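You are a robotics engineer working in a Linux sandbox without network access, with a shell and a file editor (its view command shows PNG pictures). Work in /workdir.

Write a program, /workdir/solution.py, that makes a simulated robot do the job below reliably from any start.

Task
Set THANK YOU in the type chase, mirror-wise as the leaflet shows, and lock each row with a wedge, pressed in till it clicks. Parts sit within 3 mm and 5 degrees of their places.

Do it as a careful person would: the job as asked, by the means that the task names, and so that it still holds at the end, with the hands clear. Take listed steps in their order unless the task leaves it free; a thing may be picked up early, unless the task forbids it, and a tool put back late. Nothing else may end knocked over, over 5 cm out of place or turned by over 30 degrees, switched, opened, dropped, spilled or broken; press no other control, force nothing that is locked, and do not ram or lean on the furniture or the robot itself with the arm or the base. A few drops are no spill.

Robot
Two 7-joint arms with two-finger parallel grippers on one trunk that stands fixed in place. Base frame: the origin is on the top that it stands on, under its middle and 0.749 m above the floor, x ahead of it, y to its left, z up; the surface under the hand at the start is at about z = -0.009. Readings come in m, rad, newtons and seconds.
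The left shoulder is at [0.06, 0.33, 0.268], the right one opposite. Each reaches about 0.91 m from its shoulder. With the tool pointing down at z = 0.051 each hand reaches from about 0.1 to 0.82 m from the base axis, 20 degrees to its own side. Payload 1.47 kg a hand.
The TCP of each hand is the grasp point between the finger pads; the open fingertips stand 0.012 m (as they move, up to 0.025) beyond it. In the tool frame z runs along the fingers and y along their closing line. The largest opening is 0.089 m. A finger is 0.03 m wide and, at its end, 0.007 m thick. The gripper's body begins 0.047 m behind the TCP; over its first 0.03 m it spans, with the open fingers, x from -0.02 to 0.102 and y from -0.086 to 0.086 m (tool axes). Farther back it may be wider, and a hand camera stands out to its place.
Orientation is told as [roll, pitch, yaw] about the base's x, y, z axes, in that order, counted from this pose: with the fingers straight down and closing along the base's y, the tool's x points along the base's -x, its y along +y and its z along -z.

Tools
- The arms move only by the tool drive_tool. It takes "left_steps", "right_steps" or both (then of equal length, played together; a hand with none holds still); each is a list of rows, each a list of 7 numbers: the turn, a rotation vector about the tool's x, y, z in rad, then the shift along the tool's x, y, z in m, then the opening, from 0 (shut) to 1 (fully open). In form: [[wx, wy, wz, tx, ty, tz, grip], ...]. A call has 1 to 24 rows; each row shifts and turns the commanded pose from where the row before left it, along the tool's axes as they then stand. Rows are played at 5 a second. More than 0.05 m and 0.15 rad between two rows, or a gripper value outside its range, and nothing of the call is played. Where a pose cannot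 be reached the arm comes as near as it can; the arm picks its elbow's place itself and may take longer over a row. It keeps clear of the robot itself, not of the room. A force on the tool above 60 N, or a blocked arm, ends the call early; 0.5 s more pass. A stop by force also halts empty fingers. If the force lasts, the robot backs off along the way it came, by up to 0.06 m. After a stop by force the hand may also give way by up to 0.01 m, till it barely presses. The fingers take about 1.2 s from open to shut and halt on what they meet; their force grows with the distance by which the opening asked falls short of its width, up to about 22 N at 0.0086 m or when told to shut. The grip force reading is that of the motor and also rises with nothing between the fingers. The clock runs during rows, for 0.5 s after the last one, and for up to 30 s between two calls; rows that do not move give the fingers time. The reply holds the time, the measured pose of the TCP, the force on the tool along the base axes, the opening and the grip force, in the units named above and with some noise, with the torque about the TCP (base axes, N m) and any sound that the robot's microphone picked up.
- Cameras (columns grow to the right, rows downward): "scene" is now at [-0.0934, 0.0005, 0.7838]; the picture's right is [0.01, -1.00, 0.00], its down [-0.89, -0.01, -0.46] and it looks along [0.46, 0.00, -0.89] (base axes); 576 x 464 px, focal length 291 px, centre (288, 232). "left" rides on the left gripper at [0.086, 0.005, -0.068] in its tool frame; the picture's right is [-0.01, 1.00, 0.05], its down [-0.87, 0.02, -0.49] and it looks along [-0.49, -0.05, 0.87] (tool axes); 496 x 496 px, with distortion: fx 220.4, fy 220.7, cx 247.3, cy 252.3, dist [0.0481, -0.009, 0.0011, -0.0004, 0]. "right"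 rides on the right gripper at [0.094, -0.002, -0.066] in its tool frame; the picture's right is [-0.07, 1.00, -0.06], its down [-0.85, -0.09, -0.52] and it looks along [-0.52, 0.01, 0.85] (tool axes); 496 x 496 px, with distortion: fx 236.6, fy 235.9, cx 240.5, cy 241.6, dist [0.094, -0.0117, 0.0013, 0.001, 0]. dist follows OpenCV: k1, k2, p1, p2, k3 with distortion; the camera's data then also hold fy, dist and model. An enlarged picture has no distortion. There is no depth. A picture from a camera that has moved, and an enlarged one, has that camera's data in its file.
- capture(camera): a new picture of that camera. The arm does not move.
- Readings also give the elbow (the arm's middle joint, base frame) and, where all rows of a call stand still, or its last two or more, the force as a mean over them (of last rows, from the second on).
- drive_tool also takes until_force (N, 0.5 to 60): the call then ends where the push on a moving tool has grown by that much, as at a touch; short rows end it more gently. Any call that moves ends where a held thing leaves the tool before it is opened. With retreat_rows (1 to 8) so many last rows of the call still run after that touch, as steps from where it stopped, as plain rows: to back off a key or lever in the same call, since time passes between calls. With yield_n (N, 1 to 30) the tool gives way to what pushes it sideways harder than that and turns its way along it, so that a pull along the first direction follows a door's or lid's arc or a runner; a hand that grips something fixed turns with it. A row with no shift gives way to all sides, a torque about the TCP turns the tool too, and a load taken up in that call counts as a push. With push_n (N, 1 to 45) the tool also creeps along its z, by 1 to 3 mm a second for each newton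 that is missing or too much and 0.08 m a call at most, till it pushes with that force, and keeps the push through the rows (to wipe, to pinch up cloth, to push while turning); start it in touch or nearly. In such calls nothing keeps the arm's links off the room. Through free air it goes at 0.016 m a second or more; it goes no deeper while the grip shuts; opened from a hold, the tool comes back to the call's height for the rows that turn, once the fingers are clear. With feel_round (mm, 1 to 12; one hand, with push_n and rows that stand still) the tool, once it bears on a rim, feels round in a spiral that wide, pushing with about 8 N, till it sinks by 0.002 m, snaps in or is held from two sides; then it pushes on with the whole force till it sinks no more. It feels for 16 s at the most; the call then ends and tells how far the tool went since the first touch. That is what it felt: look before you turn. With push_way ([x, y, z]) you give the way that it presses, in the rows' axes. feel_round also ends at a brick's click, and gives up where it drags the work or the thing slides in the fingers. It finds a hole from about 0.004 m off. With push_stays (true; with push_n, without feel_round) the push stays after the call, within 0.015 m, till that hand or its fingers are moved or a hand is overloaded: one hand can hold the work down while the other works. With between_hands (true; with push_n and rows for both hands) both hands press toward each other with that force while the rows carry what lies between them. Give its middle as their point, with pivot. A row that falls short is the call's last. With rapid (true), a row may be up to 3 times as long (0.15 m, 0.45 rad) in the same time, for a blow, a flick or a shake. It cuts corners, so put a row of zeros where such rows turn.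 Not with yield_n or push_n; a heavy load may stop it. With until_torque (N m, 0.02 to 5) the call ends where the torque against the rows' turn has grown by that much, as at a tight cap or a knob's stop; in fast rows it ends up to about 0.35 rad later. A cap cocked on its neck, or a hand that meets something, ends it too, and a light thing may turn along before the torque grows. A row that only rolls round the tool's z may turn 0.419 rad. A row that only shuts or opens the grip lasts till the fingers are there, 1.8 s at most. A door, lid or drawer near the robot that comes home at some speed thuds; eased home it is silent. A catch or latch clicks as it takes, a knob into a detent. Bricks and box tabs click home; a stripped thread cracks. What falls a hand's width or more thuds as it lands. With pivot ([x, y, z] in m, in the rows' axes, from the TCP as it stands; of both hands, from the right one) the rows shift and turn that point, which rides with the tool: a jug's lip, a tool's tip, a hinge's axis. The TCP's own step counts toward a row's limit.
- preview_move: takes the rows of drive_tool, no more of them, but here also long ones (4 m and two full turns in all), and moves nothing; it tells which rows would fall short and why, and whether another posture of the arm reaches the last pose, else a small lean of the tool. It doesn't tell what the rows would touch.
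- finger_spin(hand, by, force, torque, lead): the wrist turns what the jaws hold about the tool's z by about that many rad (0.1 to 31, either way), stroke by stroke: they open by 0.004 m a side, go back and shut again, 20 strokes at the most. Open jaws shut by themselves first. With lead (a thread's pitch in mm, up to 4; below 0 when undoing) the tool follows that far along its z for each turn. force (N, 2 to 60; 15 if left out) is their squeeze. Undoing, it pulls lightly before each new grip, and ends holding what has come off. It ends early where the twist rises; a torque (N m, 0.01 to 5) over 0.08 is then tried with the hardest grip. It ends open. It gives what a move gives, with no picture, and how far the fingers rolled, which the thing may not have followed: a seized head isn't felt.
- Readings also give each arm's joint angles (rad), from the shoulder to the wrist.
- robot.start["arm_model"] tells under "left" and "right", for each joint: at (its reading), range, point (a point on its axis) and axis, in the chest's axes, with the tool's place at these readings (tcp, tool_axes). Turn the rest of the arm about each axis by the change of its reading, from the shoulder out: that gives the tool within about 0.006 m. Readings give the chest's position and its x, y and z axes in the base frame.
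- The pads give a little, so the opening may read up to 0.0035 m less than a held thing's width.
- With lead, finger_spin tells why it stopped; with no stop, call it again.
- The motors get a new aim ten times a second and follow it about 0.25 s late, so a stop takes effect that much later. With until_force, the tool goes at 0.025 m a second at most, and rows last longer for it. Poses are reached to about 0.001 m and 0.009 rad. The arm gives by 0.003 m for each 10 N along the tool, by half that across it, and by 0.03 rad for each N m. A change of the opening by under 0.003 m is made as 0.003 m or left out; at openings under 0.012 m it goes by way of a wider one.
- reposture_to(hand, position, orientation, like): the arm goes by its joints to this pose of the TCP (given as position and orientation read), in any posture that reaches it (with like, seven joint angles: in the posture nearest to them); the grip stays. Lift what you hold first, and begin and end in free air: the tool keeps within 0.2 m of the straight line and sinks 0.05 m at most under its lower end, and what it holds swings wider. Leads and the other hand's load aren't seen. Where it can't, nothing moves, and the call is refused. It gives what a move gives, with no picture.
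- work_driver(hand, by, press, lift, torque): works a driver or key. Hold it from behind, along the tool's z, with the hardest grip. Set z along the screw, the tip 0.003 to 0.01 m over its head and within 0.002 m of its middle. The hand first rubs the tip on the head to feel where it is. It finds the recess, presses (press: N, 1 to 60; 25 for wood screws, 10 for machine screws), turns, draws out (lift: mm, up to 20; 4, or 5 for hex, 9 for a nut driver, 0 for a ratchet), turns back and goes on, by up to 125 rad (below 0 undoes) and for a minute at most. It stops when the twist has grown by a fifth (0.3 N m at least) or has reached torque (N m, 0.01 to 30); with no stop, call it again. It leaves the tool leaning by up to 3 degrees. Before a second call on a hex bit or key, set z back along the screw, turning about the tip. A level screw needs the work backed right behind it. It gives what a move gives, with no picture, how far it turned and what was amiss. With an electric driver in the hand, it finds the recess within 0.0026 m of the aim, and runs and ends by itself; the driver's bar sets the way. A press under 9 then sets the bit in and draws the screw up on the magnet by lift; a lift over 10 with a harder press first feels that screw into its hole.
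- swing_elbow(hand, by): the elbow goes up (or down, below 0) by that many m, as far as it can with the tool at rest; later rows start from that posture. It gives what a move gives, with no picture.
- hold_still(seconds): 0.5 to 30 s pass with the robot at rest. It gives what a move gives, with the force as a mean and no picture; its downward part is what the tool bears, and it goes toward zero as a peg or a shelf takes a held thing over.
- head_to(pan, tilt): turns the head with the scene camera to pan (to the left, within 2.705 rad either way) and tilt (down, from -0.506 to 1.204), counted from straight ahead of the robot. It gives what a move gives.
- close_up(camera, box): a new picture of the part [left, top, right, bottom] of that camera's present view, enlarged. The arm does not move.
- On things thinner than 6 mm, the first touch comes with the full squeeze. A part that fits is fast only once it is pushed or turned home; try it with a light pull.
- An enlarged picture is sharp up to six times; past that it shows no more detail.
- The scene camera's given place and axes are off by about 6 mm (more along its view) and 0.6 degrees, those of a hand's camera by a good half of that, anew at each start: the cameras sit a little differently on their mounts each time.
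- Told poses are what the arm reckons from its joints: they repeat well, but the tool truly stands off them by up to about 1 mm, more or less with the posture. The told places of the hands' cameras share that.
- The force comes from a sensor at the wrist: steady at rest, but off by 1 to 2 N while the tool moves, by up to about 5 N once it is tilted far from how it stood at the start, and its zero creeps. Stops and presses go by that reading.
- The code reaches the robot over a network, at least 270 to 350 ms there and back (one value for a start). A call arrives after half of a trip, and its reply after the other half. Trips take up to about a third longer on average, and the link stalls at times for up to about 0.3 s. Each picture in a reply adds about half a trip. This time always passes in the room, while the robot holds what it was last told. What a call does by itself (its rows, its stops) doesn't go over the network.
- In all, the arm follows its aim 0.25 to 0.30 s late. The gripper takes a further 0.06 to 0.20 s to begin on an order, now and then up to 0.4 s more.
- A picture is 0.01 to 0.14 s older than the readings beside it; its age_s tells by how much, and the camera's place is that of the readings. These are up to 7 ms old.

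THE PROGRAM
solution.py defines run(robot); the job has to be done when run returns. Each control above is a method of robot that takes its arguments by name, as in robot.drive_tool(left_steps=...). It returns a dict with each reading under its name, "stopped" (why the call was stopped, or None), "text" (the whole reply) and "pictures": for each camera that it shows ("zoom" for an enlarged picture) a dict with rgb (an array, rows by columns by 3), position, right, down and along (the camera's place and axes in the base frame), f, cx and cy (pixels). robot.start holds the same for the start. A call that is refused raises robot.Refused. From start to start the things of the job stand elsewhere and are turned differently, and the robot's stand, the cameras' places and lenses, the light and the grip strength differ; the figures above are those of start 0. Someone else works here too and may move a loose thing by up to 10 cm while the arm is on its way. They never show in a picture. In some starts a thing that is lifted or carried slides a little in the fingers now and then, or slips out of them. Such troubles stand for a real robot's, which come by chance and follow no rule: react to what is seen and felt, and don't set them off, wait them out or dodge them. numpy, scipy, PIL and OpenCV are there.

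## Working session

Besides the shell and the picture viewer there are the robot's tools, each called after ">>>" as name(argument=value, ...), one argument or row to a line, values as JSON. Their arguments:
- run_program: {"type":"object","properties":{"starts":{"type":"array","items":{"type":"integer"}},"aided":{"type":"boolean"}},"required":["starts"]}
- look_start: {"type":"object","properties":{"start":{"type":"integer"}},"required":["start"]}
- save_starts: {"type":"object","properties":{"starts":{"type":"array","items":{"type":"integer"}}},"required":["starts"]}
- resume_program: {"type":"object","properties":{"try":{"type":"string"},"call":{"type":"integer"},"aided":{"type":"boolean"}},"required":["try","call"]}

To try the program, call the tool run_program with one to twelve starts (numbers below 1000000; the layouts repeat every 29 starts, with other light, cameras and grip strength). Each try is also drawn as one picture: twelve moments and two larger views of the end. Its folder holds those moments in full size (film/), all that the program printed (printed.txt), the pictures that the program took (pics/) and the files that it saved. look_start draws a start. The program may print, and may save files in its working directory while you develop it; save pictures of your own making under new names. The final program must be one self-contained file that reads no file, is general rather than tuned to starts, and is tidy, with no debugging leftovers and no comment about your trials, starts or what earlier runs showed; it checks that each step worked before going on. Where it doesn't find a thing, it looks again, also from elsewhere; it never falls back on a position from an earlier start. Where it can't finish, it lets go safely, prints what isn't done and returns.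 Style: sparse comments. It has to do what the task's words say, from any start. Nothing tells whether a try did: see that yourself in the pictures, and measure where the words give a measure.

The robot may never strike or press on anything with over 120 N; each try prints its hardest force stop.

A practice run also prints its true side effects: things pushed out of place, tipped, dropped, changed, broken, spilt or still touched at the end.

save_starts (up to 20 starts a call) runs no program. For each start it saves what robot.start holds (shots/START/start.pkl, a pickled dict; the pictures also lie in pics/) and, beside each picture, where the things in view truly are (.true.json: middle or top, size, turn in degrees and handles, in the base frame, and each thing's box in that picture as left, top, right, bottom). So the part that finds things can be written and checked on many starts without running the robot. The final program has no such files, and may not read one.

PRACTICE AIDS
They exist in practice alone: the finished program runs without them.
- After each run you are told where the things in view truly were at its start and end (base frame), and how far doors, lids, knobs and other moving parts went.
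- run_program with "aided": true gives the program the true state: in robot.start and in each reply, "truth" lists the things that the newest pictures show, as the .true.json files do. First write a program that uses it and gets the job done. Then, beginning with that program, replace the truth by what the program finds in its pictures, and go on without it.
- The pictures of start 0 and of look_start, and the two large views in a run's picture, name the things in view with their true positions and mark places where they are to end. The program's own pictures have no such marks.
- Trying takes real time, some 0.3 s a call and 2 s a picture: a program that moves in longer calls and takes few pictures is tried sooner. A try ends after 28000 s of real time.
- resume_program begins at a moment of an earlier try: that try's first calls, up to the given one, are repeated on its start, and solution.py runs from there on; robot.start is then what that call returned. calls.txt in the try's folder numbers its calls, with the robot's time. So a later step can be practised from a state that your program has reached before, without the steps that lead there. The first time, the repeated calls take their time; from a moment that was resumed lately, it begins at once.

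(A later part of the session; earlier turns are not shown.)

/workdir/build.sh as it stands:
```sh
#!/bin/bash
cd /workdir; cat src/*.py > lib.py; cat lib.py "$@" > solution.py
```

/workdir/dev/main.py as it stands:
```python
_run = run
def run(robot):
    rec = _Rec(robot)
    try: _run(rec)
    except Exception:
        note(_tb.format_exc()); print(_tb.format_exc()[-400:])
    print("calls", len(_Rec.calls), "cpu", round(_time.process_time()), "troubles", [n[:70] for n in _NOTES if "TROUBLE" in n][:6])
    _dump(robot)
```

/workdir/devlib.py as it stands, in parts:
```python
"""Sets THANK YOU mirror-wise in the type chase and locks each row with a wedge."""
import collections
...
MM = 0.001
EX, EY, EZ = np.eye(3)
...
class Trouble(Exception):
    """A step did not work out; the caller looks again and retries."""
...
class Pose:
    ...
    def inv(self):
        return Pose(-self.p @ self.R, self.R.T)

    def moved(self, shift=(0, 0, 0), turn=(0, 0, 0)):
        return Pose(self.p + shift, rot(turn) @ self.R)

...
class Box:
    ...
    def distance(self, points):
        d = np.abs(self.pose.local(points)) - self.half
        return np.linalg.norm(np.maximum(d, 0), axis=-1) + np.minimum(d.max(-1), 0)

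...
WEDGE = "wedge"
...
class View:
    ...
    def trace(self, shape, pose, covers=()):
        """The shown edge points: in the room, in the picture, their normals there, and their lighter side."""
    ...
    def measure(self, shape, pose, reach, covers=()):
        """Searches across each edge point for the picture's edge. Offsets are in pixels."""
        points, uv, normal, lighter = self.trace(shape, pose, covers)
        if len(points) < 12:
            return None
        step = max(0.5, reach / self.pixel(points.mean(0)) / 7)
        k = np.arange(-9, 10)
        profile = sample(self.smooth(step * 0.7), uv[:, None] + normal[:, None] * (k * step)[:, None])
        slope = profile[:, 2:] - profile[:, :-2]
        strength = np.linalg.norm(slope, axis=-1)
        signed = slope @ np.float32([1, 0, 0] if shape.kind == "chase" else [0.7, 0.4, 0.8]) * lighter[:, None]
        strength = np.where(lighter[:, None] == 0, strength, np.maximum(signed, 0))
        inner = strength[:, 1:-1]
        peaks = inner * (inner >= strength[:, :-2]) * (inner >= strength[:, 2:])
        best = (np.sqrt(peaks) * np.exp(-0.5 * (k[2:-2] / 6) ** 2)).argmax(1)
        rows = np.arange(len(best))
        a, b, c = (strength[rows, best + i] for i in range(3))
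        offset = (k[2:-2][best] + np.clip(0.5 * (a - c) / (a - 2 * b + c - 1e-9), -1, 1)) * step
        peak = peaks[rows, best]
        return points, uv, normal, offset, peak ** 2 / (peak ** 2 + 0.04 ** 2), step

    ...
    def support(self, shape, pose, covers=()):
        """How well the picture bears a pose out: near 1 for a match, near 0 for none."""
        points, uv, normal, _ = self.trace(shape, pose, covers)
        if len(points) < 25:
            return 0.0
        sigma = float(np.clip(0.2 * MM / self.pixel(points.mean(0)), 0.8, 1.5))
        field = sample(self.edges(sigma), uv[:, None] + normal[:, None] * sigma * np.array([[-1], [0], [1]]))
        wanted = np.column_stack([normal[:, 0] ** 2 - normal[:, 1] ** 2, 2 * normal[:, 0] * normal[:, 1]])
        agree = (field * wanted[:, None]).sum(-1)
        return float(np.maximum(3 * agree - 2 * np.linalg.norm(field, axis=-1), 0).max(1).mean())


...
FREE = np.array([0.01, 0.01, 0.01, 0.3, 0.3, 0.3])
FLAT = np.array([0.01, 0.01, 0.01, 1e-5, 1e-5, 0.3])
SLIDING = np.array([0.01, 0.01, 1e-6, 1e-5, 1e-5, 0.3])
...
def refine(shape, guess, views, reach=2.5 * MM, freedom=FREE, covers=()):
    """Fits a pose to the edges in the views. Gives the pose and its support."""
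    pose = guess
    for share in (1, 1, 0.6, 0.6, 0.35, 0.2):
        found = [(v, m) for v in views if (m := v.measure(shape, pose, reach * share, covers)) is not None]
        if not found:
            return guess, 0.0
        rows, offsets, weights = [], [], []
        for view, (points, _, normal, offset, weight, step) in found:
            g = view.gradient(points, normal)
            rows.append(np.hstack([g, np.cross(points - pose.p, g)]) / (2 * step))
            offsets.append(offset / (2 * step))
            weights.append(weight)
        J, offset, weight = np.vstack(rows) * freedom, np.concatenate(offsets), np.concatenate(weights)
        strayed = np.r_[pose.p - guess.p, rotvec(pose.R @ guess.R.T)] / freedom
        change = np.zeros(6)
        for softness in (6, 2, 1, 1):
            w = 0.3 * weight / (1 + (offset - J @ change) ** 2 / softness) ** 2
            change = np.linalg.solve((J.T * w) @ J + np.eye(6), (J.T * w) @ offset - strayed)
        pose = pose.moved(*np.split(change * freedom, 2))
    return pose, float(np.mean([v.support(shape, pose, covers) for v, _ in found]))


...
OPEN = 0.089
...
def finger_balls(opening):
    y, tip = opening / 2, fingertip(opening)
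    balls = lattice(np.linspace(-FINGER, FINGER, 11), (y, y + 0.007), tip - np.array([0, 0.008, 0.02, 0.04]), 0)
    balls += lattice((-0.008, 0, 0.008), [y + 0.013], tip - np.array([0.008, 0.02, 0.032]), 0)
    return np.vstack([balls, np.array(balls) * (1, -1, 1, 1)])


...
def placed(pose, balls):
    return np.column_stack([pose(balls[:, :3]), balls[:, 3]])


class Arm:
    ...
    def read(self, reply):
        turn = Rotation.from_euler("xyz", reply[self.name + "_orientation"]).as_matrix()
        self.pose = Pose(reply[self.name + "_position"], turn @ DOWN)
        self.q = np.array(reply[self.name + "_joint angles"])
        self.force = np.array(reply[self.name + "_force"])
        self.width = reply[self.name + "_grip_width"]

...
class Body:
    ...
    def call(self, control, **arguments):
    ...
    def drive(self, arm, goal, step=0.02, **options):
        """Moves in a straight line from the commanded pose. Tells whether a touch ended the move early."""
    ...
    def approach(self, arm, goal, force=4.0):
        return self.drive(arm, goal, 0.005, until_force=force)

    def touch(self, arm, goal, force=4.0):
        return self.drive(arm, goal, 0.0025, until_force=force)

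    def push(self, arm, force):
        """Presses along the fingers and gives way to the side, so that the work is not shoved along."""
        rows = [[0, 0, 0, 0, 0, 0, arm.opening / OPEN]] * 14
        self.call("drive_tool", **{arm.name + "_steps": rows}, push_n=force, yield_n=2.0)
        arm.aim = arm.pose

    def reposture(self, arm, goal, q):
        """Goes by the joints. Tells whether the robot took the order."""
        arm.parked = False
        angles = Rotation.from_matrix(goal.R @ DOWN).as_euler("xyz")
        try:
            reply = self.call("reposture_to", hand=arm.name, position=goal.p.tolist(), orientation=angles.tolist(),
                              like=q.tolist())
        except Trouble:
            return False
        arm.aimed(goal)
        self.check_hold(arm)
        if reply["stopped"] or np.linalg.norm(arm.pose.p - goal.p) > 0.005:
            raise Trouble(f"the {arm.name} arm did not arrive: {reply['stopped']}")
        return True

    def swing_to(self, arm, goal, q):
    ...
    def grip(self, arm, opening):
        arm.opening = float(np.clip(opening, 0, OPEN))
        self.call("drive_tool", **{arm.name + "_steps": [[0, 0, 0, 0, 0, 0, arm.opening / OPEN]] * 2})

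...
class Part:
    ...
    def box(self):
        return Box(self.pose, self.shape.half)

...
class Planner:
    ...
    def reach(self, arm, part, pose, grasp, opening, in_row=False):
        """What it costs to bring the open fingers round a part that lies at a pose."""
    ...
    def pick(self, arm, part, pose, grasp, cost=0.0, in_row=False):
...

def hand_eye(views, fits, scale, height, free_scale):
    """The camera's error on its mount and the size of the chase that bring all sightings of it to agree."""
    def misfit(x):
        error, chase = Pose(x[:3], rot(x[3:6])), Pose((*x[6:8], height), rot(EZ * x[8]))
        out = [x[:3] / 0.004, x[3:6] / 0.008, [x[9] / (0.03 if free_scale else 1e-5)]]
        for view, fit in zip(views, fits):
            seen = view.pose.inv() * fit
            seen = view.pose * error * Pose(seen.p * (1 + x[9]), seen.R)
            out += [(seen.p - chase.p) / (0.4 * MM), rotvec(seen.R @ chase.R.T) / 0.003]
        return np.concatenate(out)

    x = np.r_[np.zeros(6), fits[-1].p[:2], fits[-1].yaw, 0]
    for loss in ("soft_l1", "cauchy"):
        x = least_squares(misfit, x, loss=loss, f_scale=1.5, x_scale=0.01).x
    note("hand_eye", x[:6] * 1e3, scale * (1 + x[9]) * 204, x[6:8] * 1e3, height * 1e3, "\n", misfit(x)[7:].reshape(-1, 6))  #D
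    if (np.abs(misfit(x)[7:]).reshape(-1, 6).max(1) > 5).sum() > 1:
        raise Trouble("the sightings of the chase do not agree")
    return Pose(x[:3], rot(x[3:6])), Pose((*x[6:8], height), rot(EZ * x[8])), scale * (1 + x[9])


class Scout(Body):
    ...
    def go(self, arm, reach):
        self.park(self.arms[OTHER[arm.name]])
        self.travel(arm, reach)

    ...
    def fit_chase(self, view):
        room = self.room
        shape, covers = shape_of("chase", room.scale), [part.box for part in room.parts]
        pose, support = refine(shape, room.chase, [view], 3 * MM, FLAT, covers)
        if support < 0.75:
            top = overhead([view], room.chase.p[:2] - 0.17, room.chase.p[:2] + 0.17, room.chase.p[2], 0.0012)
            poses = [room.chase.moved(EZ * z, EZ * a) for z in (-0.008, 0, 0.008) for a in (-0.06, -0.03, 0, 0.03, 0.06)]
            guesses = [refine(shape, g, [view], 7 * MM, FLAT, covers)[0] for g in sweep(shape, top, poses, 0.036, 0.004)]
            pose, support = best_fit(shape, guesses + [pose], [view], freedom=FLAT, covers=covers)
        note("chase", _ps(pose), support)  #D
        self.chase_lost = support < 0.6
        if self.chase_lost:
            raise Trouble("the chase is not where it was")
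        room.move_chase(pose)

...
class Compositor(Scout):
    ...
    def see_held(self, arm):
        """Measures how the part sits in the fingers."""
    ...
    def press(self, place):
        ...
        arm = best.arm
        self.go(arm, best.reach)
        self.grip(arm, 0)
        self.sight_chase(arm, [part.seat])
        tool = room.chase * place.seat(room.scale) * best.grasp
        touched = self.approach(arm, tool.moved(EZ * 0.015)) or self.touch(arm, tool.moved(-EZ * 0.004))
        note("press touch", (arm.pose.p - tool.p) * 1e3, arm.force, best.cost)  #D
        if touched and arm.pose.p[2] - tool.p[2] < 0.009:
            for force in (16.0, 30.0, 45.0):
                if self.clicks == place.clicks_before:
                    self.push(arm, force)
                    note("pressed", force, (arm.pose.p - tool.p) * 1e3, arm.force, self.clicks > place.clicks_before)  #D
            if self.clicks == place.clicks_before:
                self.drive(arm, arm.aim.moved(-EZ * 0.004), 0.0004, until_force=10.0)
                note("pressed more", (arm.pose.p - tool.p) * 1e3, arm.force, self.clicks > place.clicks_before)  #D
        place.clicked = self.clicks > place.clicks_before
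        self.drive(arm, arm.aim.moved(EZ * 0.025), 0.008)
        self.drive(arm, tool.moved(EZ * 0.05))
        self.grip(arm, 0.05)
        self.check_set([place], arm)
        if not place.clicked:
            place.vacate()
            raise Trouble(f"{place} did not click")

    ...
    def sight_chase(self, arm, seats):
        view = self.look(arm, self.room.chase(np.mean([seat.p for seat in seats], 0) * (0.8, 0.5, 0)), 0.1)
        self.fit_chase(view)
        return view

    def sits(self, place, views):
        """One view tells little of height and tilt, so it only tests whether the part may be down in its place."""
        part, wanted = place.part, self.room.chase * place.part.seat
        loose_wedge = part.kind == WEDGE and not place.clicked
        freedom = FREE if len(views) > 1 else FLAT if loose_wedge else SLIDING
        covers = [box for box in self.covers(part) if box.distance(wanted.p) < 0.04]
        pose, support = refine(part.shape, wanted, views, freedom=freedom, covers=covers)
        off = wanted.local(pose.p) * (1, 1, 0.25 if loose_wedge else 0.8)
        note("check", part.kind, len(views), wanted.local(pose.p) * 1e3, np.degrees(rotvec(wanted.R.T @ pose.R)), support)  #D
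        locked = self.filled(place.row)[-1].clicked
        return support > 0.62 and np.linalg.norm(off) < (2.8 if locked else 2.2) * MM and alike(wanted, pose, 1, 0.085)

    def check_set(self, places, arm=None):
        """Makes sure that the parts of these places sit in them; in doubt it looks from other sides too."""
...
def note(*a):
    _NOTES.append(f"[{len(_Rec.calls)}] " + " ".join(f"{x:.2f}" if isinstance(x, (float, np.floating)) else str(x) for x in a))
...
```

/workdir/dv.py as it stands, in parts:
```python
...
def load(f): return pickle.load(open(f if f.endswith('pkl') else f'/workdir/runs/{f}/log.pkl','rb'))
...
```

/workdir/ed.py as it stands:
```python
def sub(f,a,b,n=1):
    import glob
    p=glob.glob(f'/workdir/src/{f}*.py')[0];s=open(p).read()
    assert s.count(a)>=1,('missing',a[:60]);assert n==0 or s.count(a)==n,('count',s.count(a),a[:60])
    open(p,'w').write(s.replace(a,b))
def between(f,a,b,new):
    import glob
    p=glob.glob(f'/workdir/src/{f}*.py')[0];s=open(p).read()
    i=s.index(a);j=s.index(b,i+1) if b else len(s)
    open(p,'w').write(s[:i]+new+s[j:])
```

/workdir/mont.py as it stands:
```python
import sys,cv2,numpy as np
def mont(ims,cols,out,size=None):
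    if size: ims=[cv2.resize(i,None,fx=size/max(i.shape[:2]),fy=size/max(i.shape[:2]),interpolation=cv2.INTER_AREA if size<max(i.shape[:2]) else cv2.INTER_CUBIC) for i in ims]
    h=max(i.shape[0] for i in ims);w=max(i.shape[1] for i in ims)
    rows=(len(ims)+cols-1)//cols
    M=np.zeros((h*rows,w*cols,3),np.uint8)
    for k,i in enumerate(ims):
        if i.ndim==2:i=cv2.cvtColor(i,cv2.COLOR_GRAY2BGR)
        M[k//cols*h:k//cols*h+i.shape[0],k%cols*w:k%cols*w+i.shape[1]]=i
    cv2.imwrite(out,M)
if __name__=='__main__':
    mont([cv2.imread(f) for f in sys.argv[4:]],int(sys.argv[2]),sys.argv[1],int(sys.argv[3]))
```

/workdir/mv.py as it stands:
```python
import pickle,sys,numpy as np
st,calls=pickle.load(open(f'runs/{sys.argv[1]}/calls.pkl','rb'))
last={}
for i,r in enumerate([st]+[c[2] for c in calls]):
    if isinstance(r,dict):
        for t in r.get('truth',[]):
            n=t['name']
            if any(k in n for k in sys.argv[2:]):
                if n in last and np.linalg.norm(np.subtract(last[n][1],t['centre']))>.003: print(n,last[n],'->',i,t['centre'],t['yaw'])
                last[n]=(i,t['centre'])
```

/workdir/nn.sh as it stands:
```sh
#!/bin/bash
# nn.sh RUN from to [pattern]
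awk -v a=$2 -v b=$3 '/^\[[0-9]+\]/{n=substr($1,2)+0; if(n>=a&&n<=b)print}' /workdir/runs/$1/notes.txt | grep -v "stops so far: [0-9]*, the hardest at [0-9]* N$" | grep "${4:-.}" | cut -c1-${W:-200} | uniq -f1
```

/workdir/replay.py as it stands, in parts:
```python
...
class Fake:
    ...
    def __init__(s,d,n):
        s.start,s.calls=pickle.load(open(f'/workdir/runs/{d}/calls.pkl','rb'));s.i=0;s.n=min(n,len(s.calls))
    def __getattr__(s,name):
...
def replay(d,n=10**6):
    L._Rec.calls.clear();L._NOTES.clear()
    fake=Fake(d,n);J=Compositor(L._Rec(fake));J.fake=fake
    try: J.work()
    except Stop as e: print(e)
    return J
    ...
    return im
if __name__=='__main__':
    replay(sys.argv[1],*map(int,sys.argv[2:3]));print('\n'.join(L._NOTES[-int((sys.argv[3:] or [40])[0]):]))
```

View /workdir/v1.png

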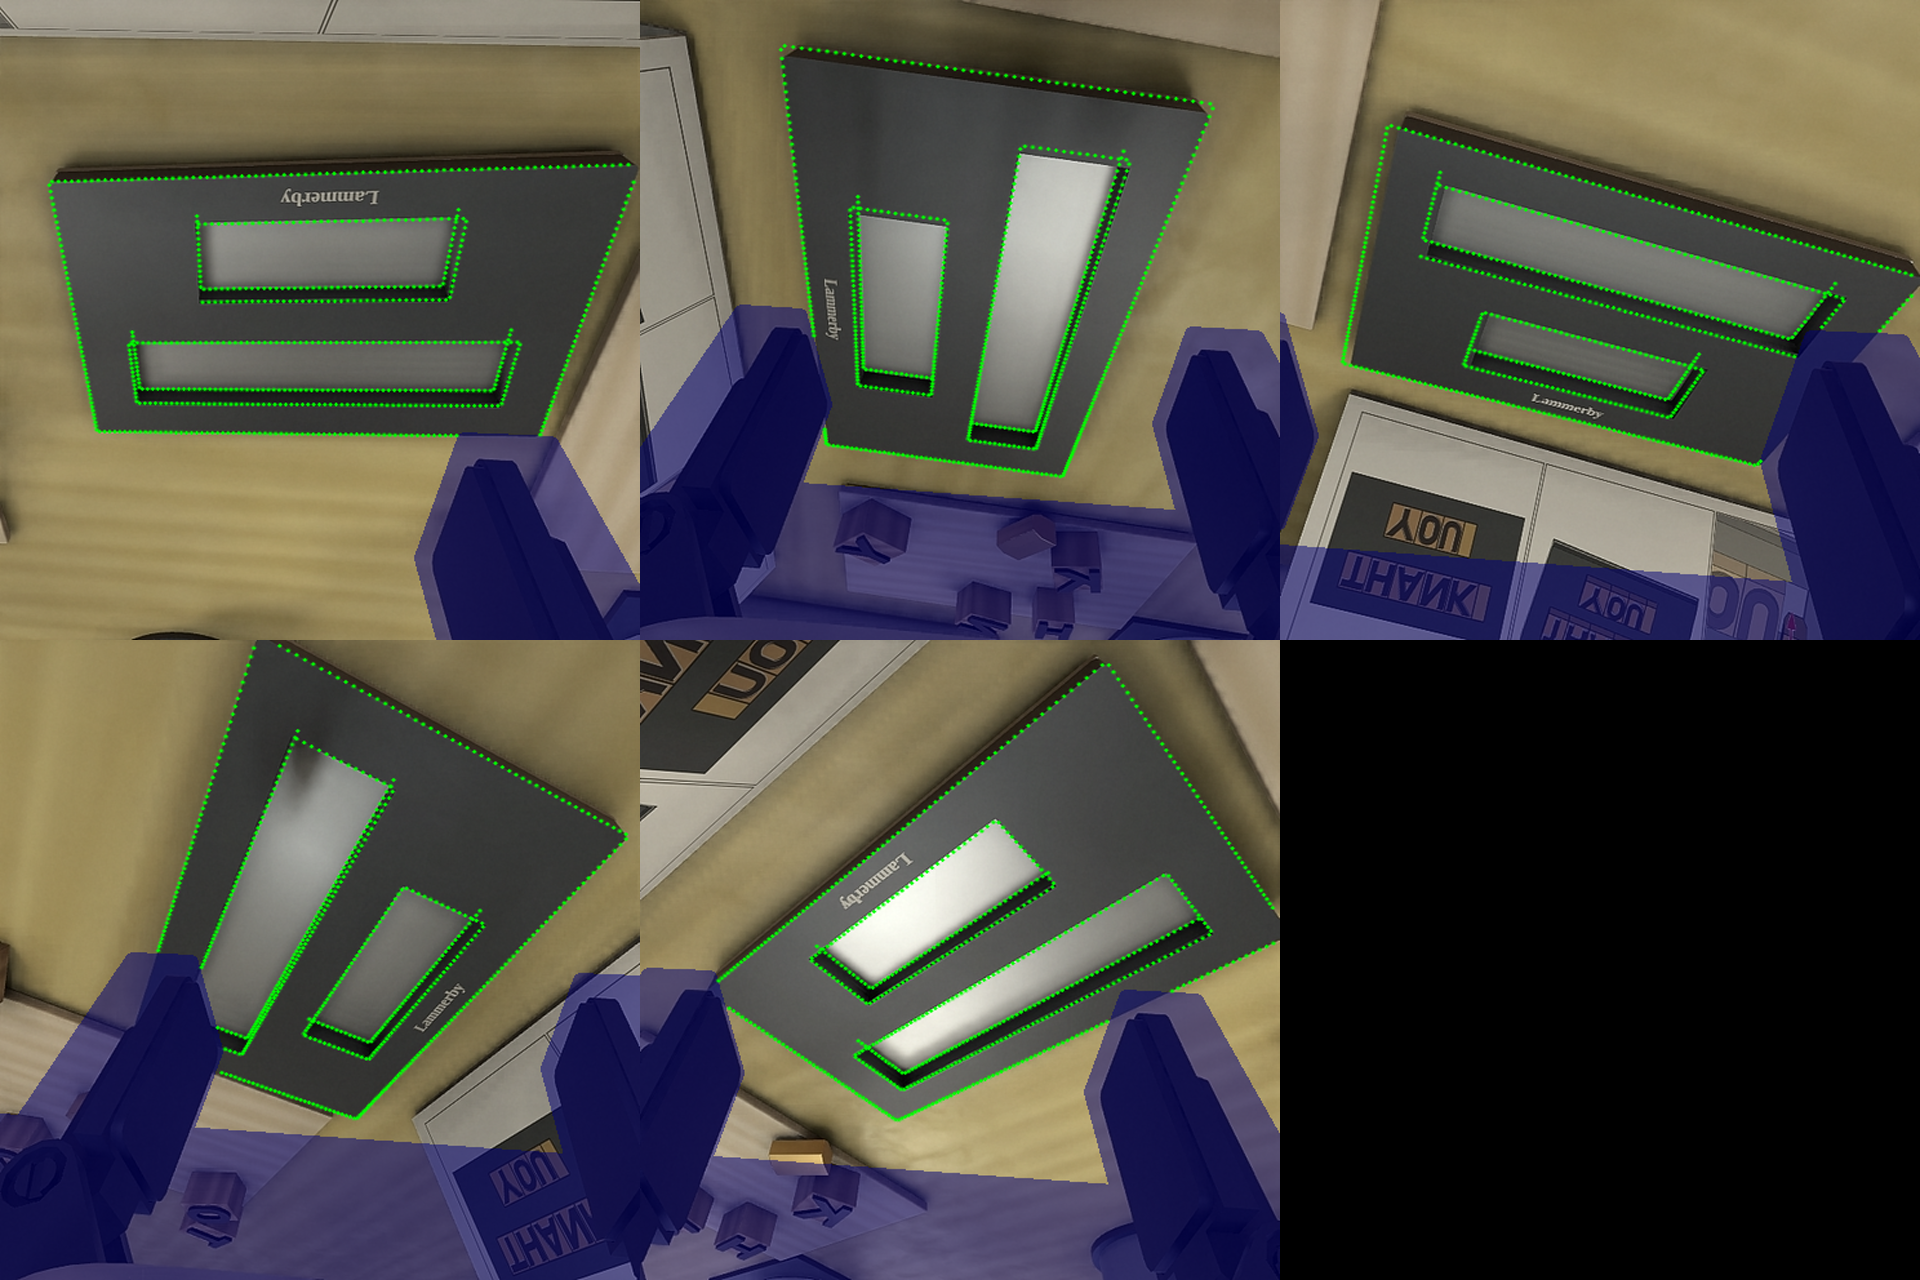

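```bash
cd /workdir && cat > /tmp/e.py <<'EOF'
from ed import *
sub('h','''        pose, support = refine(shape, room.chase, [view], 3 * MM, FLAT, covers)
        if support < 0.75:
''','''        pose, support = refine(shape, room.chase, [view], 3 * MM, FLAT, covers)
        for shift in ((-3, 0, 0), (3, 0, 0), (0, -3, 0), (0, 3, 0), (-6, 0, 0), (6, 0, 0)):
            other = refine(shape, pose * Pose(np.array(shift) * MM), [view], 3 * MM, FLAT, covers)
            if other[1] > support + 0.015:
                pose, support = other
        if support < 0.75:
''')
sub('c','''    return pose, float(np.mean([v.support(shape, pose, covers) for v, _ in found]))''',
'''    supports, counts = zip(*((view.support(shape, pose, covers), len(points)) for view, (points, *_) in found))
    return pose, float(np.average(supports, weights=counts))''')
sub('c','''        if len(points) < 12:
            return None''','''        if len(points) < 25:
            return None''')
sub('i','''        freedom = FREE if len(views) > 1 else FLAT if loose_wedge else SLIDING
        covers = [box for box in self.covers(part) if box.distance(wanted.p) < 0.04]
''','''        covers = [box for box in self.covers(part) if box.distance(wanted.p) < 0.04]
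        views = [view for view in views if len(view.trace(part.shape, wanted, covers)[0]) > 35]
        freedom = FREE if len(views) > 1 else FLAT if loose_wedge else SLIDING
''')
between('i','''            for force in (16.0, 30.0, 45.0):''','''        self.grip(arm, 0.05)
        self.check_set([place], arm)''','''            self.push_home(arm, (3.0, 16.0, 30.0, 45.0))
        place.clicked = self.clicks > place.clicks_before
        self.drive(arm, arm.aim.moved(EZ * 0.05), 0.01)
''')
between('e','''    def push(self, arm, force):''','''    def reposture(self, arm, goal, q):''','''    def push(self, arm, force):
        """Presses along the fingers and gives way to the side, so that the work is not shoved along."""
        rows = [[0, 0, 0, 0, 0, 0, arm.opening / OPEN]] * 14
        self.call("drive_tool", **{arm.name + "_steps": rows}, push_n=force, yield_n=1.5)
        arm.aim = arm.pose
        note("push", force, arm.pose.p * 1e3, arm.force)  #D

    def push_home(self, arm, forces):
        """Presses harder and harder till something clicks, then eases off by the same steps."""
        clicks, used = self.clicks, []
        for force in forces:
            self.push(arm, force)
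            if self.clicks > clicks:
                break
            used.append(force)
        else:
            self.drive(arm, arm.aim.moved(arm.aim.R[:, 2] * 0.006), 0.0005, until_force=10.0)
        for force in reversed(used):
            self.push(arm, force)

''')
EOF
PYTHONPATH=. python3 /tmp/e.py
cat > t9.py <<'EOF'
from replay import *
import glob,os,time
from multiprocessing import Pool
def one(d):
    st,calls=pickle.load(open(f'runs/{d}/calls.pkl','rb'))
    rec=[]
    ch=[t for t in st['truth'] if t['name']=='type chase'][0]
    try: J=replay(d,48)
    except Exception as e: return d+' '+repr(e)
    o=d
    for n in L._NOTES:
        if 'hand_eye' in n:
            head,m=n.split('\n',1)
            m=np.array(m.replace('[',' ').replace(']',' ').split(),float)
            o+=f" | max {np.abs(m).max():.1f} rms {m.std():.2f} {head.split(']')[2].split('[')[0]}"
    old=open(f'runs/{d}/notes.txt').read().split('hand_eye')[1:3]
    o+='  old'
    for n in old:
        m=np.array(' '.join(n.split('\n')[1:6]).replace('[',' ').replace(']',' ').split(),float)
        o+=f" {np.abs(m).max():.1f}"
    return o+f" true {max(ch['size'])*1e3:.0f}"
if __name__=='__main__':
    ds=sorted(os.path.basename(d) for d in glob.glob('runs/020*')+glob.glob('runs/016*'))
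    with Pool(4) as p:
        for o in p.imap(one,ds): print(o)
EOF
nproc; python3 t9.py 2>&1 | grep -v '^end\|^diverged'
```

```text
2
016_start11 | max 1.3 rms 0.42  199.86  | max 2.5 rms 0.66  199.86   old 1.4 2.6 true 200
016_start14 | max 1.6 rms 0.60  205.71  | max 0.8 rms 0.34  205.71   old 1.6 0.8 true 205
016_start15 | max 1.8 rms 0.60  189.70  | max 1.3 rms 0.51  189.70   old 1.8 1.3 true 190
016_start16 | max 0.8 rms 0.36  209.90  | max 1.9 rms 0.61  209.90   old 0.8 1.9 true 210
016_start18 | max 3.3 rms 0.72  221.61  | max 1.4 rms 0.43  221.61   old 3.3 1.4 true 221
016_start19 | max 2.5 rms 0.62  202.11  | max 0.9 rms 0.43  202.11   old 2.5 0.9 true 201
016_start31 | max 1.5 rms 0.65  213.48  | max 0.8 rms 0.36  213.48   old 1.5 0.8 true 213
016_start37 | max 0.9 rms 0.34  217.26  | max 0.9 rms 0.28  217.26   old 4.4 6.0 true 217
016_start42 | max 1.1 rms 0.38  204.52  | max 1.6 rms 0.53  204.52   old 1.1 1.6 true 204
016_start49  old 1.8 1.8 true 208
020_start11 | max 1.1 rms 0.40  200.18   old 1.2 1.0 true 200
020_start14 | max 1.6 rms 0.60  206.28  | max 1.2 rms 0.43  206.28   old 1.6 1.1 true 205
020_start29 | max 1.8 rms 0.53  211.07  | max 1.2 rms 0.40  211.07   old 4.0 1.2 true 211
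020_start30 | max 1.1 rms 0.38  214.13  | max 1.3 rms 0.46  214.13   old 1.1 3.0 true 214
020_start32 | max 1.1 rms 0.44  204.34  | max 2.0 rms 0.52  204.34   old 5.8 2.0 true 205
020_start33 | max 0.7 rms 0.28  205.66  | max 0.9 rms 0.39  205.66   old 0.7 0.9 true 206
020_start34 | max 1.7 rms 0.55  206.95  | max 1.0 rms 0.41  206.95   old 1.6 1.0 true 206
020_start35  old 5.6 7.5 true 208
020_start36 | max 1.0 rms 0.36  197.75  | max 1.4 rms 0.44  197.75   old 1.0 1.4 true 198
020_start38 | max 0.6 rms 0.32  193.96  | max 0.7 rms 0.37  193.96   old 0.6 0.7 true 193
020_start39 | max 1.1 rms 0.36  208.33  | max 1.7 rms 0.60  208.33   old 1.9 1.6 true 209
020_start41 | max 1.6 rms 0.43  215.58  | max 1.4 rms 0.56  215.58   old 3.8 4.1 true 215
```

```bash
cd /workdir && ./build.sh dev/log.py dev/main.py; W=150 ./nn.sh 020_start30 196 215 | head -14; python3 cc.py 020_start30 487-495 | cut -c1-160;  W=150 ./nn.sh 020_start30 485 500; echo; W=150 ./nn.sh 020_start36 285 300; python3 mv.py 020_start36 wedge | tail -8
```

```text
[196] chase [255.38  46.19   9.1 ] y133.4 t0.0 0.92
[196] check T 1 [-0.06 -0.07  0.  ] [ 0.   -0.   -0.25] 0.85
[196] check H 1 [0.11 0.21 0.  ] [-0.    0.   -0.52] 0.91
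[196] check A 1 [ 0.14 -0.1   0.  ] [ 0.    0.   -0.72] 0.86
[196] check N 1 [-0.63 -0.38  0.  ] [ 0.   -0.   -0.86] 0.88
[196] check K 1 [-0.52  0.36  0.  ] [0.   0.   0.73] 0.83
[196] MOVE wedge left put 2.39 pick 1.87 lean 45.84 -> [342.06  12.6   19.6 ] y43.4 t0.0
[201]   refit wedge [256.91 197.12  -3.19] y77.0 t86.8 0.83 moved [ 0.14  0.23 -2.85]
[203] early touch [1.6  2.47 4.69] [-0.2  0.4  0.8]
[203] TROUBLE the fingers met something on the way to the wedge
[204] MOVE wedge right put 2.74 pick 0.37 lean 0.00 -> [342.06  12.6   16.45] y73.4 t90.0
[209]   refit wedge [256.96 196.9    0.29] y77.2 t91.0 0.89 moved [ 0.07 -0.16  0.63]
[211] early touch [0.22 0.39 4.8 ] [-0.6 -0.6  0.6]
[213] gripped 20.70 20.99 [-0.4 -0.6 -0.8] [0.52 0.09 5.4 ]
487 drive right 1 rows [-0. -0. -4.] g0 fNone -> [312.9  28.4  49. ] F [-0.1, -0.7, -1.7] w35.5
488 close right 
489 close right 
490 drive right 2 rows [ 4.4  1.6 -7.5] g0 f4.0 -> [313.3  28.6  53.2] F [1.7, -3.1, -1.3] w35.5 STOP
491 drive right 1 rows [ 0.3  0.  -4. ] g0 fNone -> [312.8  29.2  56.1] F [1.8, -2.4, -1.7] w35.5
492 drive right 1 rows [4.1 0.4 0.5] g0 f4.0 -> [313.8  29.9  55.9] F [-0.1, -0.7, -1.7] w35.5 STOP
493 drive right 1 rows [ 0.4  0.  -4. ] g0 fNone -> [313.   28.6  60.1] F [0.0, -0.7, -1.6] w35.5
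494 drive right 2 rows [3.7 1.6 3.7] g0 f4.0 -> [312.2  32.6  58.2] F [0.5, -1.7, 0.5] w35.5
495 drive right 7 rows [-2.6 -0.1 17.1] g0 f4.0 -> [312.   32.4  58.2] F [0.0, -1.3, 0.1] w35.5 STOP
[486] entry 0 True [-0.02 -0.68  8.04] [-0.89  1.53 -0.6 ]
[488] held [-9.49 -1.78  6.82] -8.85 0.74
[489] chase [255.19  46.35   9.06] y133.4 t0.0 0.93
[490] entry 0 True [-4.24  0.89  9.4 ] [-3.42  0.89 -1.3 ]
[492] entry 0.50 True [-3.64 -0.87 12.1 ] [-0.44  0.55 -1.7 ]
[495] entry -0.50 True [-0.59 -0.28 14.4 ] [-0.95  0.89  0.1 ]
[497] held [10.29  2.48 -8.64] 7.46 0.95
[498] chase [253.3   48.89   9.19] y134.0 t0.0 0.93
[499] entry 0 True [ 2.22 -2.33 23.41] [-0.37  0.91 -0.7 ]

[285] chase [297.2  -75.31  12.57] y-171.2 t0.0 0.93
[285] check Y 1 [ 0.98 -0.06  0.  ] [-0.    0.    0.34] 0.90
[285] check O 1 [-0.65 -0.03  0.  ] [-0.   -0.   -1.67] 0.90
[285] check U 1 [ 0.44 -0.23  0.  ] [ 0.   0.  -0.6] 0.84
[285] MOVE wedge left put 0.90 pick 0.45 lean 60.16 -> [368.17 -27.    22.26] y68.8 t0.0
[288]   refit wedge [344.96 213.21  10.33] y60.6 t89.1 0.92 moved [ 0.56 -0.13 -1.55]
[291] gripped 0.00 32.96 [ 0.3 -2.5  1.4] [-0.63  0.39 -0.87]
[292] TROUBLE the fingers did not close on the wedge
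[293] MOVE wedge right put 1.04 pick 0.64 lean 60.16 -> [368.17 -27.    22.26] y-171.2 t0.0
[299]   refit wedge [345.65 212.26  10.88] y65.1 t91.6 0.02 moved [ 0.91 -0.55 -1.01]
[299] TROUBLE the wedge is not where it was
locking wedge (346, [0.372, -0.091, 0.013]) -> 347 [0.334, -0.042, 0.013] -171.0
locking wedge (347, [0.334, -0.042, 0.013]) -> 347 [0.372, -0.091, 0.013] -171.0
locking wedge (347, [0.372, -0.091, 0.013]) -> 348 [0.334, -0.042, 0.013] -171.0
locking wedge (348, [0.334, -0.042, 0.013]) -> 348 [0.372, -0.091, 0.013] -171.0
locking wedge (348, [0.372, -0.091, 0.013]) -> 349 [0.334, -0.042, 0.013] -171.0
locking wedge (349, [0.334, -0.042, 0.013]) -> 349 [0.372, -0.091, 0.013] -171.0
locking wedge (349, [0.372, -0.091, 0.013]) -> 350 [0.334, -0.042, 0.013] -171.0
locking wedge (350, [0.334, -0.042, 0.013]) -> 350 [0.372, -0.091, 0.013] -171.0
```

```bash
cd /workdir && grep -h "entry" runs/020*/notes.txt runs/016*/notes.txt | awk '{ $1=""; print }' | tr -d '[]' | awk '$6>2.0' | head -40; grep -h entry runs/020*/notes.txt runs/016*/notes.txt | wc -l
```

```text
 entry 0 True  0.02 -0.28 8.07  0.05 0.41 -0.1 
 entry 0 True -0.45 -0.33 7.73  0.15 0.42 -0.2 
 entry 0 True  0.06 -0.29 8.03 -0. 0. -0.1
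 entry 0 True  0.05 -0.22 7.15  0.21 -0.07 0.2 
 entry 0 True  0.38 -0.4 3.59 0.16 0.32 0.4 
 entry 0 True -0.38 0.06 8.45  0.04 -0.5 -0.1 
 entry 0 True -0.61 -0.17 8.21  0.39 0.13 -1. 
 entry 0 True -0.29 -0.24 8.47 0.46 0.73 0.3 
 entry 0 True -0.07 -0.5 7.98 -0.02 0.4 -0.2 
 entry 0 True  0.38 -0.6 8.34  0.09 0.21 -0.5 
 entry 0 True -0.44 -0.18 12.79 0.58 0.33 0.2 
 entry 0 True -0.17 0.05 8.18 -0.2 -0.01 -0.1 
 entry 0 True -0.02 -0.27 7.94 -0.1 0.92 -0.5 
 entry 0 True -0.47 0.31 8.45  0.64 -0.19 -0.4 
 entry 0 True -0.02 -0.68 8.04 -0.89 1.53 -0.6 
 entry 0 True -4.24 0.89 9.4  -3.42 0.89 -1.3 
 entry 0.50 True -3.64 -0.87 12.1  -0.44 0.55 -1.7 
 entry -0.50 True -0.59 -0.28 14.4  -0.95 0.89 0.1 
 entry 0 True  2.22 -2.33 23.41 -0.37 0.91 -0.7 
 entry 0.90 True -0.15 -0.8 6.81 -0.34 -0.64 -2.2 
 entry 0 True 0.13 0.06 8.48 0.71 0.04 0.1 
 entry 0 True -0.2 0.4 7.78  0.12 0.43 -0.5 
 entry 0.50 True 0.17 0.08 8.18 -0.02 0.1 0. 
 entry 0 True -0.19 0.05 7.2  0.43 0.9 0.4 
 entry 0 True -0.54 0.16 7.74 0.28 1.18 0.2 
 entry 0.50 True -0.4 -0.01 8.24 0.51 0.51 0.5 
 entry 0 True -0.2 -0.24 7.51 0.56 1.93 0.4 
 entry 0 True -0.37 -0.17 7.3   0.13 0.94 -0.4 
 entry 0 True 0.9 0.14 7.69  0.15 -0.59 -0.5 
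 entry 0 True 0.94 0.21 8.52 -0.34 -0.63 -0.1 
 entry 0.50 True  0.32 -0.15 8.32  0.15 -0.59 -0.4 
 entry 0 True  0.7 -0.33 2.53  0.96 -0.61 -1.6 
 entry 0 True -0.56 0.33 3.36  0.55 -0.45 0.2 
 entry 0 True  0.1 -0.53 8.   0.41 0.81 -0.4 
 entry 0 True 0.88 0.38 7.39  0.01 -0.54 0.5 
 entry 0 True 0.53 0.57 7.69  0.17 -0.39 0.4 
 entry 0.50 True 0.22 0.09 7.89 -0.05 -0.41 0.4 
 entry 0 True -0.33 0.13 8.46 -0.18 0.22 -0.2 
 entry 0 True  0.18 -0.23 8.27  0.09 -0.11 0.2 
 entry 0 True  0.28 -0.08 8.59 0.31 0.08 0.1 
313
```

```bash
cd /workdir && cat > /tmp/e.py <<'EOF'
from ed import *
between('i','''    def set_part(self, move):''','''        if part.kind == WEDGE:
            self.drive(arm, arm.aim.moved(-EZ * 0.02)''','''    def enter(self, arm, seat, nudge):
        """Lowers the held part into its slot, a letter a little apart from its neighbour. Tells whether it went in."""
        part, chase = arm.part, self.room.chase
        tool = chase * seat * arm.grasp
        if placed(tool, finger_balls(0.034))[:, 2].min() < chase.p[2] + 0.3 * MM:
            raise Trouble(f"the {part.kind} sits badly in the fingers")
        entry = tool.moved(chase.R @ (0 if part.kind == WEDGE else -4, nudge, 0) * MM)
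        if not self.approach(arm, entry.moved(EZ * (0.025 if arm.pose.p[2] > tool.p[2] + 0.02 else 0.013))):
            self.touch(arm, entry.moved(-EZ * 0.004))
        note("entry", nudge, chase.R.T @ (arm.pose.p - entry.p) * 1e3, chase.R.T @ arm.force)  #D
        if arm.pose.p[2] - tool.p[2] < (0.0055 if part.kind == WEDGE else 0.003):
            return True
        self.drive(arm, arm.aim.moved(EZ * 0.004))
        return False

    def set_part(self, move):
        arm, part, place, room = move.pick.arm, move.part, move.place, self.room
        seat = room.chase.inv() * move.rest
        self.go(arm, move.reach)
        place.clicks_before = self.clicks
        for nudges in ((0,), (0, 0.5, -0.5), (0, 0.9, -0.9, 0.3, -0.3, 1.4, -1.4)):
            if not self.see_held(arm):
                raise Trouble(f"the {part.kind} is not seen in the fingers")
            self.sight_chase(arm, [seat])
            if any(self.enter(arm, seat, nudge) for nudge in nudges):
                break
            self.drive(arm, arm.aim.moved(EZ * (move.reach.hover.p[2] - 0.015 - arm.pose.p[2])), 0.012)
        else:
            raise Trouble(f"the {part.kind} does not go into its slot")
''')
EOF
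PYTHONPATH=. python3 /tmp/e.py; ./build.sh dev/log.py dev/main.py;  W=150 ./nn.sh 020_start35 270 290; echo;  W=150 ./nn.sh 020_start38 298 322; echo; W=150 ./nn.sh 020_start32 0 600 'MOVE' | cut -c1-90
```

```text
[270]   refit K [ 384.08 -137.54   25.5 ] y125.6 t0.2 0.90 moved [-0.14 -1.5   1.24]
[273] gripped 34.70 35.12 [0.2 0.5 0.4] [ 0.15  0.15 -0.34]
[277] held [ 0.31 -0.3  -1.64] -0.00 0.85
[278] chase [336.77 -57.53  12.72] y94.5 t0.0 0.94
[278] TROUBLE the K sits badly in the fingers
[280] held [ 0.61 -0.64  0.17] -0.00 0.84
[282] put [-0.02  0.42  1.47] [0.2 0.4 0.7]
[284] MOVE K left set 0.39 pick 0.36 lean 0.00 -> [ 312.07 -111.38   14.47] y94.5 t0.0
[288]   refit K [ 386.38 -138.19   25.89] y125.7 t0.4 0.87 moved [ 1.9  -0.51  1.63]

[298] held [ 0.36  0.35 -0.95] 0.00 0.91
[299] chase [331.14  13.67   9.59] y-88.4 t0.0 0.92
[301] entry 0 True [0.63 0.29 8.12] [ 0.61  0.18 -0.1 ]
[303] held [-8.24  0.4   3.9 ] 35.93 0.52
[304] chase [331.39  13.85   9.49] y-88.3 t0.0 0.95
[304] TROUBLE the wedge sits badly in the fingers
[307] held [ 7.26 -1.33 -2.45] -35.38 0.92
[309] put [ 0.42 -0.52 -0.39] [-0.1 -0.6  0.7]
[311] MOVE wedge left set 0.31 pick 0.21 lean 0.00 -> [303.64  53.21   9.49] y-88.3 t0.0
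[314]   refit wedge [294.8   89.99  19.88] y-177.2 t1.7 0.89 moved [0.92 0.51 1.52]
[317] gripped 31.80 32.33 [ 0.4 -0.3  0.7] [ 0.53 -0.24  0.17]
[320] reposture_to 618.50 stopped (left hand): the held thing left the tool; the commanded pose is now the measured one
[320] TROUBLE the wedge is not in the fingers

[68] MOVE T left set 0.44 pick 0.36 lean 0.00 -> [320.03 -27.56  16.32] y-10.6 t0.0
[89] MOVE H right set 0.43 pick 0.34 lean 0.00 -> [293.58 -22.72  16.29] y169.4 t0.0
[110] MOVE A left put 2.69 pick 0.34 lean 0.00 -> [162.61 -62.82  26.07] y-41.1 t0.0
[124] MOVE A right set 0.29 pick 0.24 lean 0.00 -> [264.55 -15.37  16.04] y-11.1 t0.0
[157] MOVE N left put 2.63 pick 0.29 lean 0.00 -> [162.77 -63.18  26.38] y-41.1 t0.0
[171] MOVE N right set 0.28 pick 0.24 lean 0.00 -> [234.44  -9.75  16.34] y-11.1 t0.0
[320] MOVE N left put 2.55 pick 0.24 lean 0.00 -> [162.77 -63.18  31.7 ] y-41.1 t90.0
[323] MOVE N left put 1.60 pick 1.18 lean 53.29 -> [162.77 -63.18  26.38] y18.9 t0.0
[326] MOVE N left put 2.57 pick 0.29 lean 0.00 -> [162.77 -63.18  31.7 ] y-41.1 t90.0
[329] MOVE N left put 1.61 pick 1.19 lean 53.29 -> [162.77 -63.18  26.38] y18.9 t0.0
[332] MOVE N left put 2.57 pick 0.29 lean 0.00 -> [162.77 -63.18  31.7 ] y-41.1 t90.0
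[335] MOVE N left put 2.59 pick 0.28 lean 0.00 -> [162.77 -63.18  31.7 ] y-41.1 t90.0
[349] MOVE N left put 0.73 pick 0.30 lean 60.16 -> [162.77 -63.18  26.38] y18.9 t0.0
[363] MOVE N right set 0.27 pick 0.24 lean 0.00 -> [234.44  -9.75  16.34] y-11.1 t0.0
[392] MOVE K right put 3.16 pick 0.74 lean 29.79 -> [160.91 -66.16  26.16] y108.9 t0.0
[406] MOVE K right set 0.36 pick 0.23 lean 0.00 -> [203.08  -6.97  16.12] y-11.1 t0.0
[425] MOVE wedge left put 2.08 pick 1.62 lean 53.29 -> [160.57 -65.27  24.47] y-71.1 t0.0
[440] MOVE wedge left set 0.33 pick 0.27 lean 0.00 -> [179.33  -1.5   14.44] y-11.1 t0.0
[473] MOVE Y left set 0.42 pick 0.29 lean 24.20 -> [275.6  -78.86  15.68] y-10.3 t0.0
[495] MOVE O left set 0.28 pick 0.25 lean 0.00 -> [245.69 -72.27  16.16] y-9.9 t0.0
[515] MOVE U right set 0.30 pick 0.22 lean 0.00 -> [221.45 -68.06  16.12] y-10.0 t0.0
[539] MOVE wedge left put 0.87 pick 0.42 lean 60.16 -> [163.31 -66.42  24.25] y109.7 t0.0
[554] MOVE wedge right set 0.31 pick 0.24 lean 0.00 -> [202.4  -63.3   14.22] y169.7 t0.0
```

```bash
cd /workdir && W=125 ./nn.sh 020_start32 171 349 | grep -v 'options\|outline\|  letter [^N]' | head -70; python3 mv.py 020_start32 'letter n' | cut -c1-150
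```

```text
[171] MOVE N right set 0.28 pick 0.24 lean 0.00 -> [234.44  -9.75  16.34] y-11.1 t0.0
[175]   refit N [163.87 -63.17  26.84] y-41.6 t0.2 0.94 moved [0.18 0.24 0.47]
[178] gripped 34.00 34.12 [ 0.4  0.6 -0.2] [-0.12  1.02 -0.38]
[181] reposture_to 346.80 stopped (right hand): the held thing left the tool; the commanded pose is now the measured one
[181] TROUBLE the N is not in the fingers
[202]   lump N [316.55 307.69  11.56] y2.1 t100.5 0.80
[207]   lump N [ 159.7 -350.    11.6] y72.4 t103.6 0.73
[210]   lump N [285.72 242.11  11.55] y-115.6 t80.7 0.70
[251]   lump N [494.03 -95.26  11.58] y-9.3 t106.3 0.76
[253]   lump N [ 229.24 -250.7    11.55] y23.6 t90.4 0.75
[256]   lump N [126.4  400.71  11.56] y-89.9 t98.6 0.69
[259]   lump N [453.92 101.48  11.58] y-20.0 t112.7 0.69
[267]   examined N [452.71  94.7   21.34] y161.0 t94.4 [1. 0. 0.] 0.30 [0.17 0.38]
[267]   lump N [ 478.65 -543.34   11.56] y47.2 t90.0 0.68
[270]   lump N [123.18 278.91  11.56] y88.8 t90.7 0.67
[274]   lump N [334.8  132.74  11.55] y-152.0 t84.0 0.67
[277]   lump N [292.63 263.61  11.53] y-103.0 t80.6 0.66
[279]   lump N [ 221.01 -287.67   11.56] y-10.8 t84.1 0.66
[283]   lump N [495.27 226.27  11.56] y-22.1 t112.6 0.65
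[287]   lump N [ 28.98 -40.8   11.57] y-122.2 t113.6 0.65
[288] posture differs [ 1.36 -0.    0.    2.38  0.31  0.95  0.8 ] [ 1.11 -0.01  0.25  2.38  0.32  0.95  0.8 ]
[289]   lump N [ 466.74 -260.88   11.55] y-161.4 t87.4 0.64
[292]   lump N [256.11 158.19  11.56] y74.2 t100.7 0.64
[295]   lump N [ 541.76 -367.23   11.56] y-101.2 t124.8 0.64
[301]   examined N [ 574.4  -359.67    0.26] y-93.4 t140.1 [-0. -0. -1.] 0.33 [0.05 0.15]
[301]   lump N [ 378.07 -255.16   11.57] y-12.7 t119.4 0.64
[304]   lump N [ 122.31 -276.78   11.57] y-83.9 t90.3 0.63
[306]   lump N [ 187.7  -173.94   11.56] y28.0 t88.6 0.63
[308]   lump N [483.27 192.58  11.55] y-17.5 t97.1 0.62
[312]   lump N [226.48  37.17  11.56] y-103.3 t108.8 0.62
[314]   lump N [220.53  -4.07  18.64] y10.3 t91.0 0.62
[320]   examined N [219.51  -3.71  21.41] y129.9 t90.5 [-0. -1. -0.] 0.79 [0.23 0.55]
[320] MOVE N left put 2.55 pick 0.24 lean 0.00 -> [162.77 -63.18  31.7 ] y-41.1 t90.0
[323]   refit N [216.83  -3.59  26.74] y-87.9 t89.8 0.81 moved [-2.68  0.12  5.33]
[323] MOVE N left put 1.60 pick 1.18 lean 53.29 -> [162.77 -63.18  26.38] y18.9 t0.0
[326]   refit N [219.45  -4.04  22.31] y166.3 t91.5 0.82 moved [ 4.62 -0.52 -9.39]
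[326] MOVE N left put 2.57 pick 0.29 lean 0.00 -> [162.77 -63.18  31.7 ] y-41.1 t90.0
[329]   refit N [216.79  -3.45  27.02] y-90.4 t89.8 0.81 moved [-2.66  0.59  4.71]
[329] MOVE N left put 1.61 pick 1.19 lean 53.29 -> [162.77 -63.18  26.38] y18.9 t0.0
[332]   refit N [219.43  -3.99  22.27] y167.0 t91.4 0.85 moved [ 4.41 -1.2  -9.43]
[332] MOVE N left put 2.57 pick 0.29 lean 0.00 -> [162.77 -63.18  31.7 ] y-41.1 t90.0
[335]   refit N [217.    -3.35  26.67] y-89.7 t89.8 0.82 moved [-2.43  0.64  4.4 ]
[335] MOVE N left put 2.59 pick 0.28 lean 0.00 -> [162.77 -63.18  31.7 ] y-41.1 t90.0
[338]   refit N [219.33  -4.58  22.79] y12.4 t89.4 0.93 moved [ 2.33 -1.23 -3.88]
[341] gripped 29.10 29.10 [-0.1  0.2  0.3] [-0.03  0.08 -0.37]
[345] held [ 0.22 -0.02  0.37] 0.00 0.77
[347] put [ 0.15 -0.56  0.52] [-0.1  0.2  0.3]
[349] MOVE N left put 0.73 pick 0.30 lean 60.16 -> [162.77 -63.18  26.38] y18.9 t0.0
letter n block (163, [0.377, 0.236, 0.018]) -> 164 [0.376, 0.236, 0.03] -26.0
letter n block (164, [0.376, 0.236, 0.03]) -> 165 [0.376, 0.236, 0.079] -26.0
letter n block (165, [0.376, 0.236, 0.079]) -> 166 [0.162, -0.064, 0.086] -41.0
letter n block (167, [0.163, -0.064, 0.086]) -> 168 [0.163, -0.064, 0.051] -41.0
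letter n block (168, [0.163, -0.064, 0.051]) -> 169 [0.163, -0.064, 0.026] -41.0
letter n block (178, [0.165, -0.063, 0.026]) -> 179 [0.164, -0.063, 0.038] -42.0
letter n block (179, [0.164, -0.063, 0.038]) -> 180 [0.164, -0.063, 0.087] -42.0
letter n block (180, [0.164, -0.063, 0.087]) -> 181 [0.22, -0.004, 0.021] -8.0
letter n block (341, [0.219, -0.004, 0.021]) -> 342 [0.219, -0.005, 0.033] -8.0
letter n block (342, [0.219, -0.005, 0.033]) -> 343 [0.22, -0.005, 0.082] -8.0
letter n block (343, [0.22, -0.005, 0.082]) -> 344 [0.163, -0.063, 0.091] -41.0
letter n block (345, [0.163, -0.063, 0.091]) -> 346 [0.163, -0.063, 0.056] -41.0
letter n block (346, [0.163, -0.063, 0.056]) -> 347 [0.163, -0.064, 0.031] -41.0
letter n block (355, [0.163, -0.064, 0.031]) -> 356 [0.168, -0.059, 0.044] -41.0
letter n block (356, [0.168, -0.059, 0.044]) -> 357 [0.186, -0.038, 0.091] -41.0
letter n block (357, [0.186, -0.038, 0.091]) -> 358 [0.168, -0.078, 0.086] 19.0
letter n block (359, [0.168, -0.078, 0.086]) -> 360 [0.163, -0.063, 0.051] 19.0
letter n block (360, [0.163, -0.063, 0.051]) -> 361 [0.163, -0.063, 0.026] 19.0
letter n block (370, [0.164, -0.064, 0.026]) -> 371 [0.164, -0.064, 0.038] 18.0
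letter n block (371, [0.164, -0.064, 0.038]) -> 372 [0.163, -0.065, 0.086] 18.0
letter n block (372, [0.163, -0.065, 0.086]) -> 373 [0.236, -0.01, 0.076] -11.0
letter n block (375, [0.235, -0.01, 0.076]) -> 376 [0.231, -0.011, 0.041] -11.0
letter n block (376, [0.231, -0.011, 0.041]) -> 377 [0.231, -0.011, 0.023] -11.0
letter n block (377, [0.231, -0.011, 0.023]) -> 378 [0.231, -0.011, 0.027] -11.0
letter n block (381, [0.23, -0.011, 0.029]) -> 382 [0.23, -0.011, 0.023] -11.0
letter n block (382, [0.23, -0.011, 0.023]) -> 383 [0.23, -0.011, 0.028] -11.0
letter n block (384, [0.23, -0.011, 0.028]) -> 385 [0.23, -0.01, 0.024] -11.0
letter n block (385, [0.23, -0.01, 0.024]) -> 386 [0.23, -0.011, 0.028] -11.0
letter n block (387, [0.23, -0.012, 0.029]) -> 388 [0.231, -0.011, 0.016] -12.0
letter n block (388, [0.231, -0.011, 0.016]) -> 389 [0.235, -0.012, 0.017] -11.0
```

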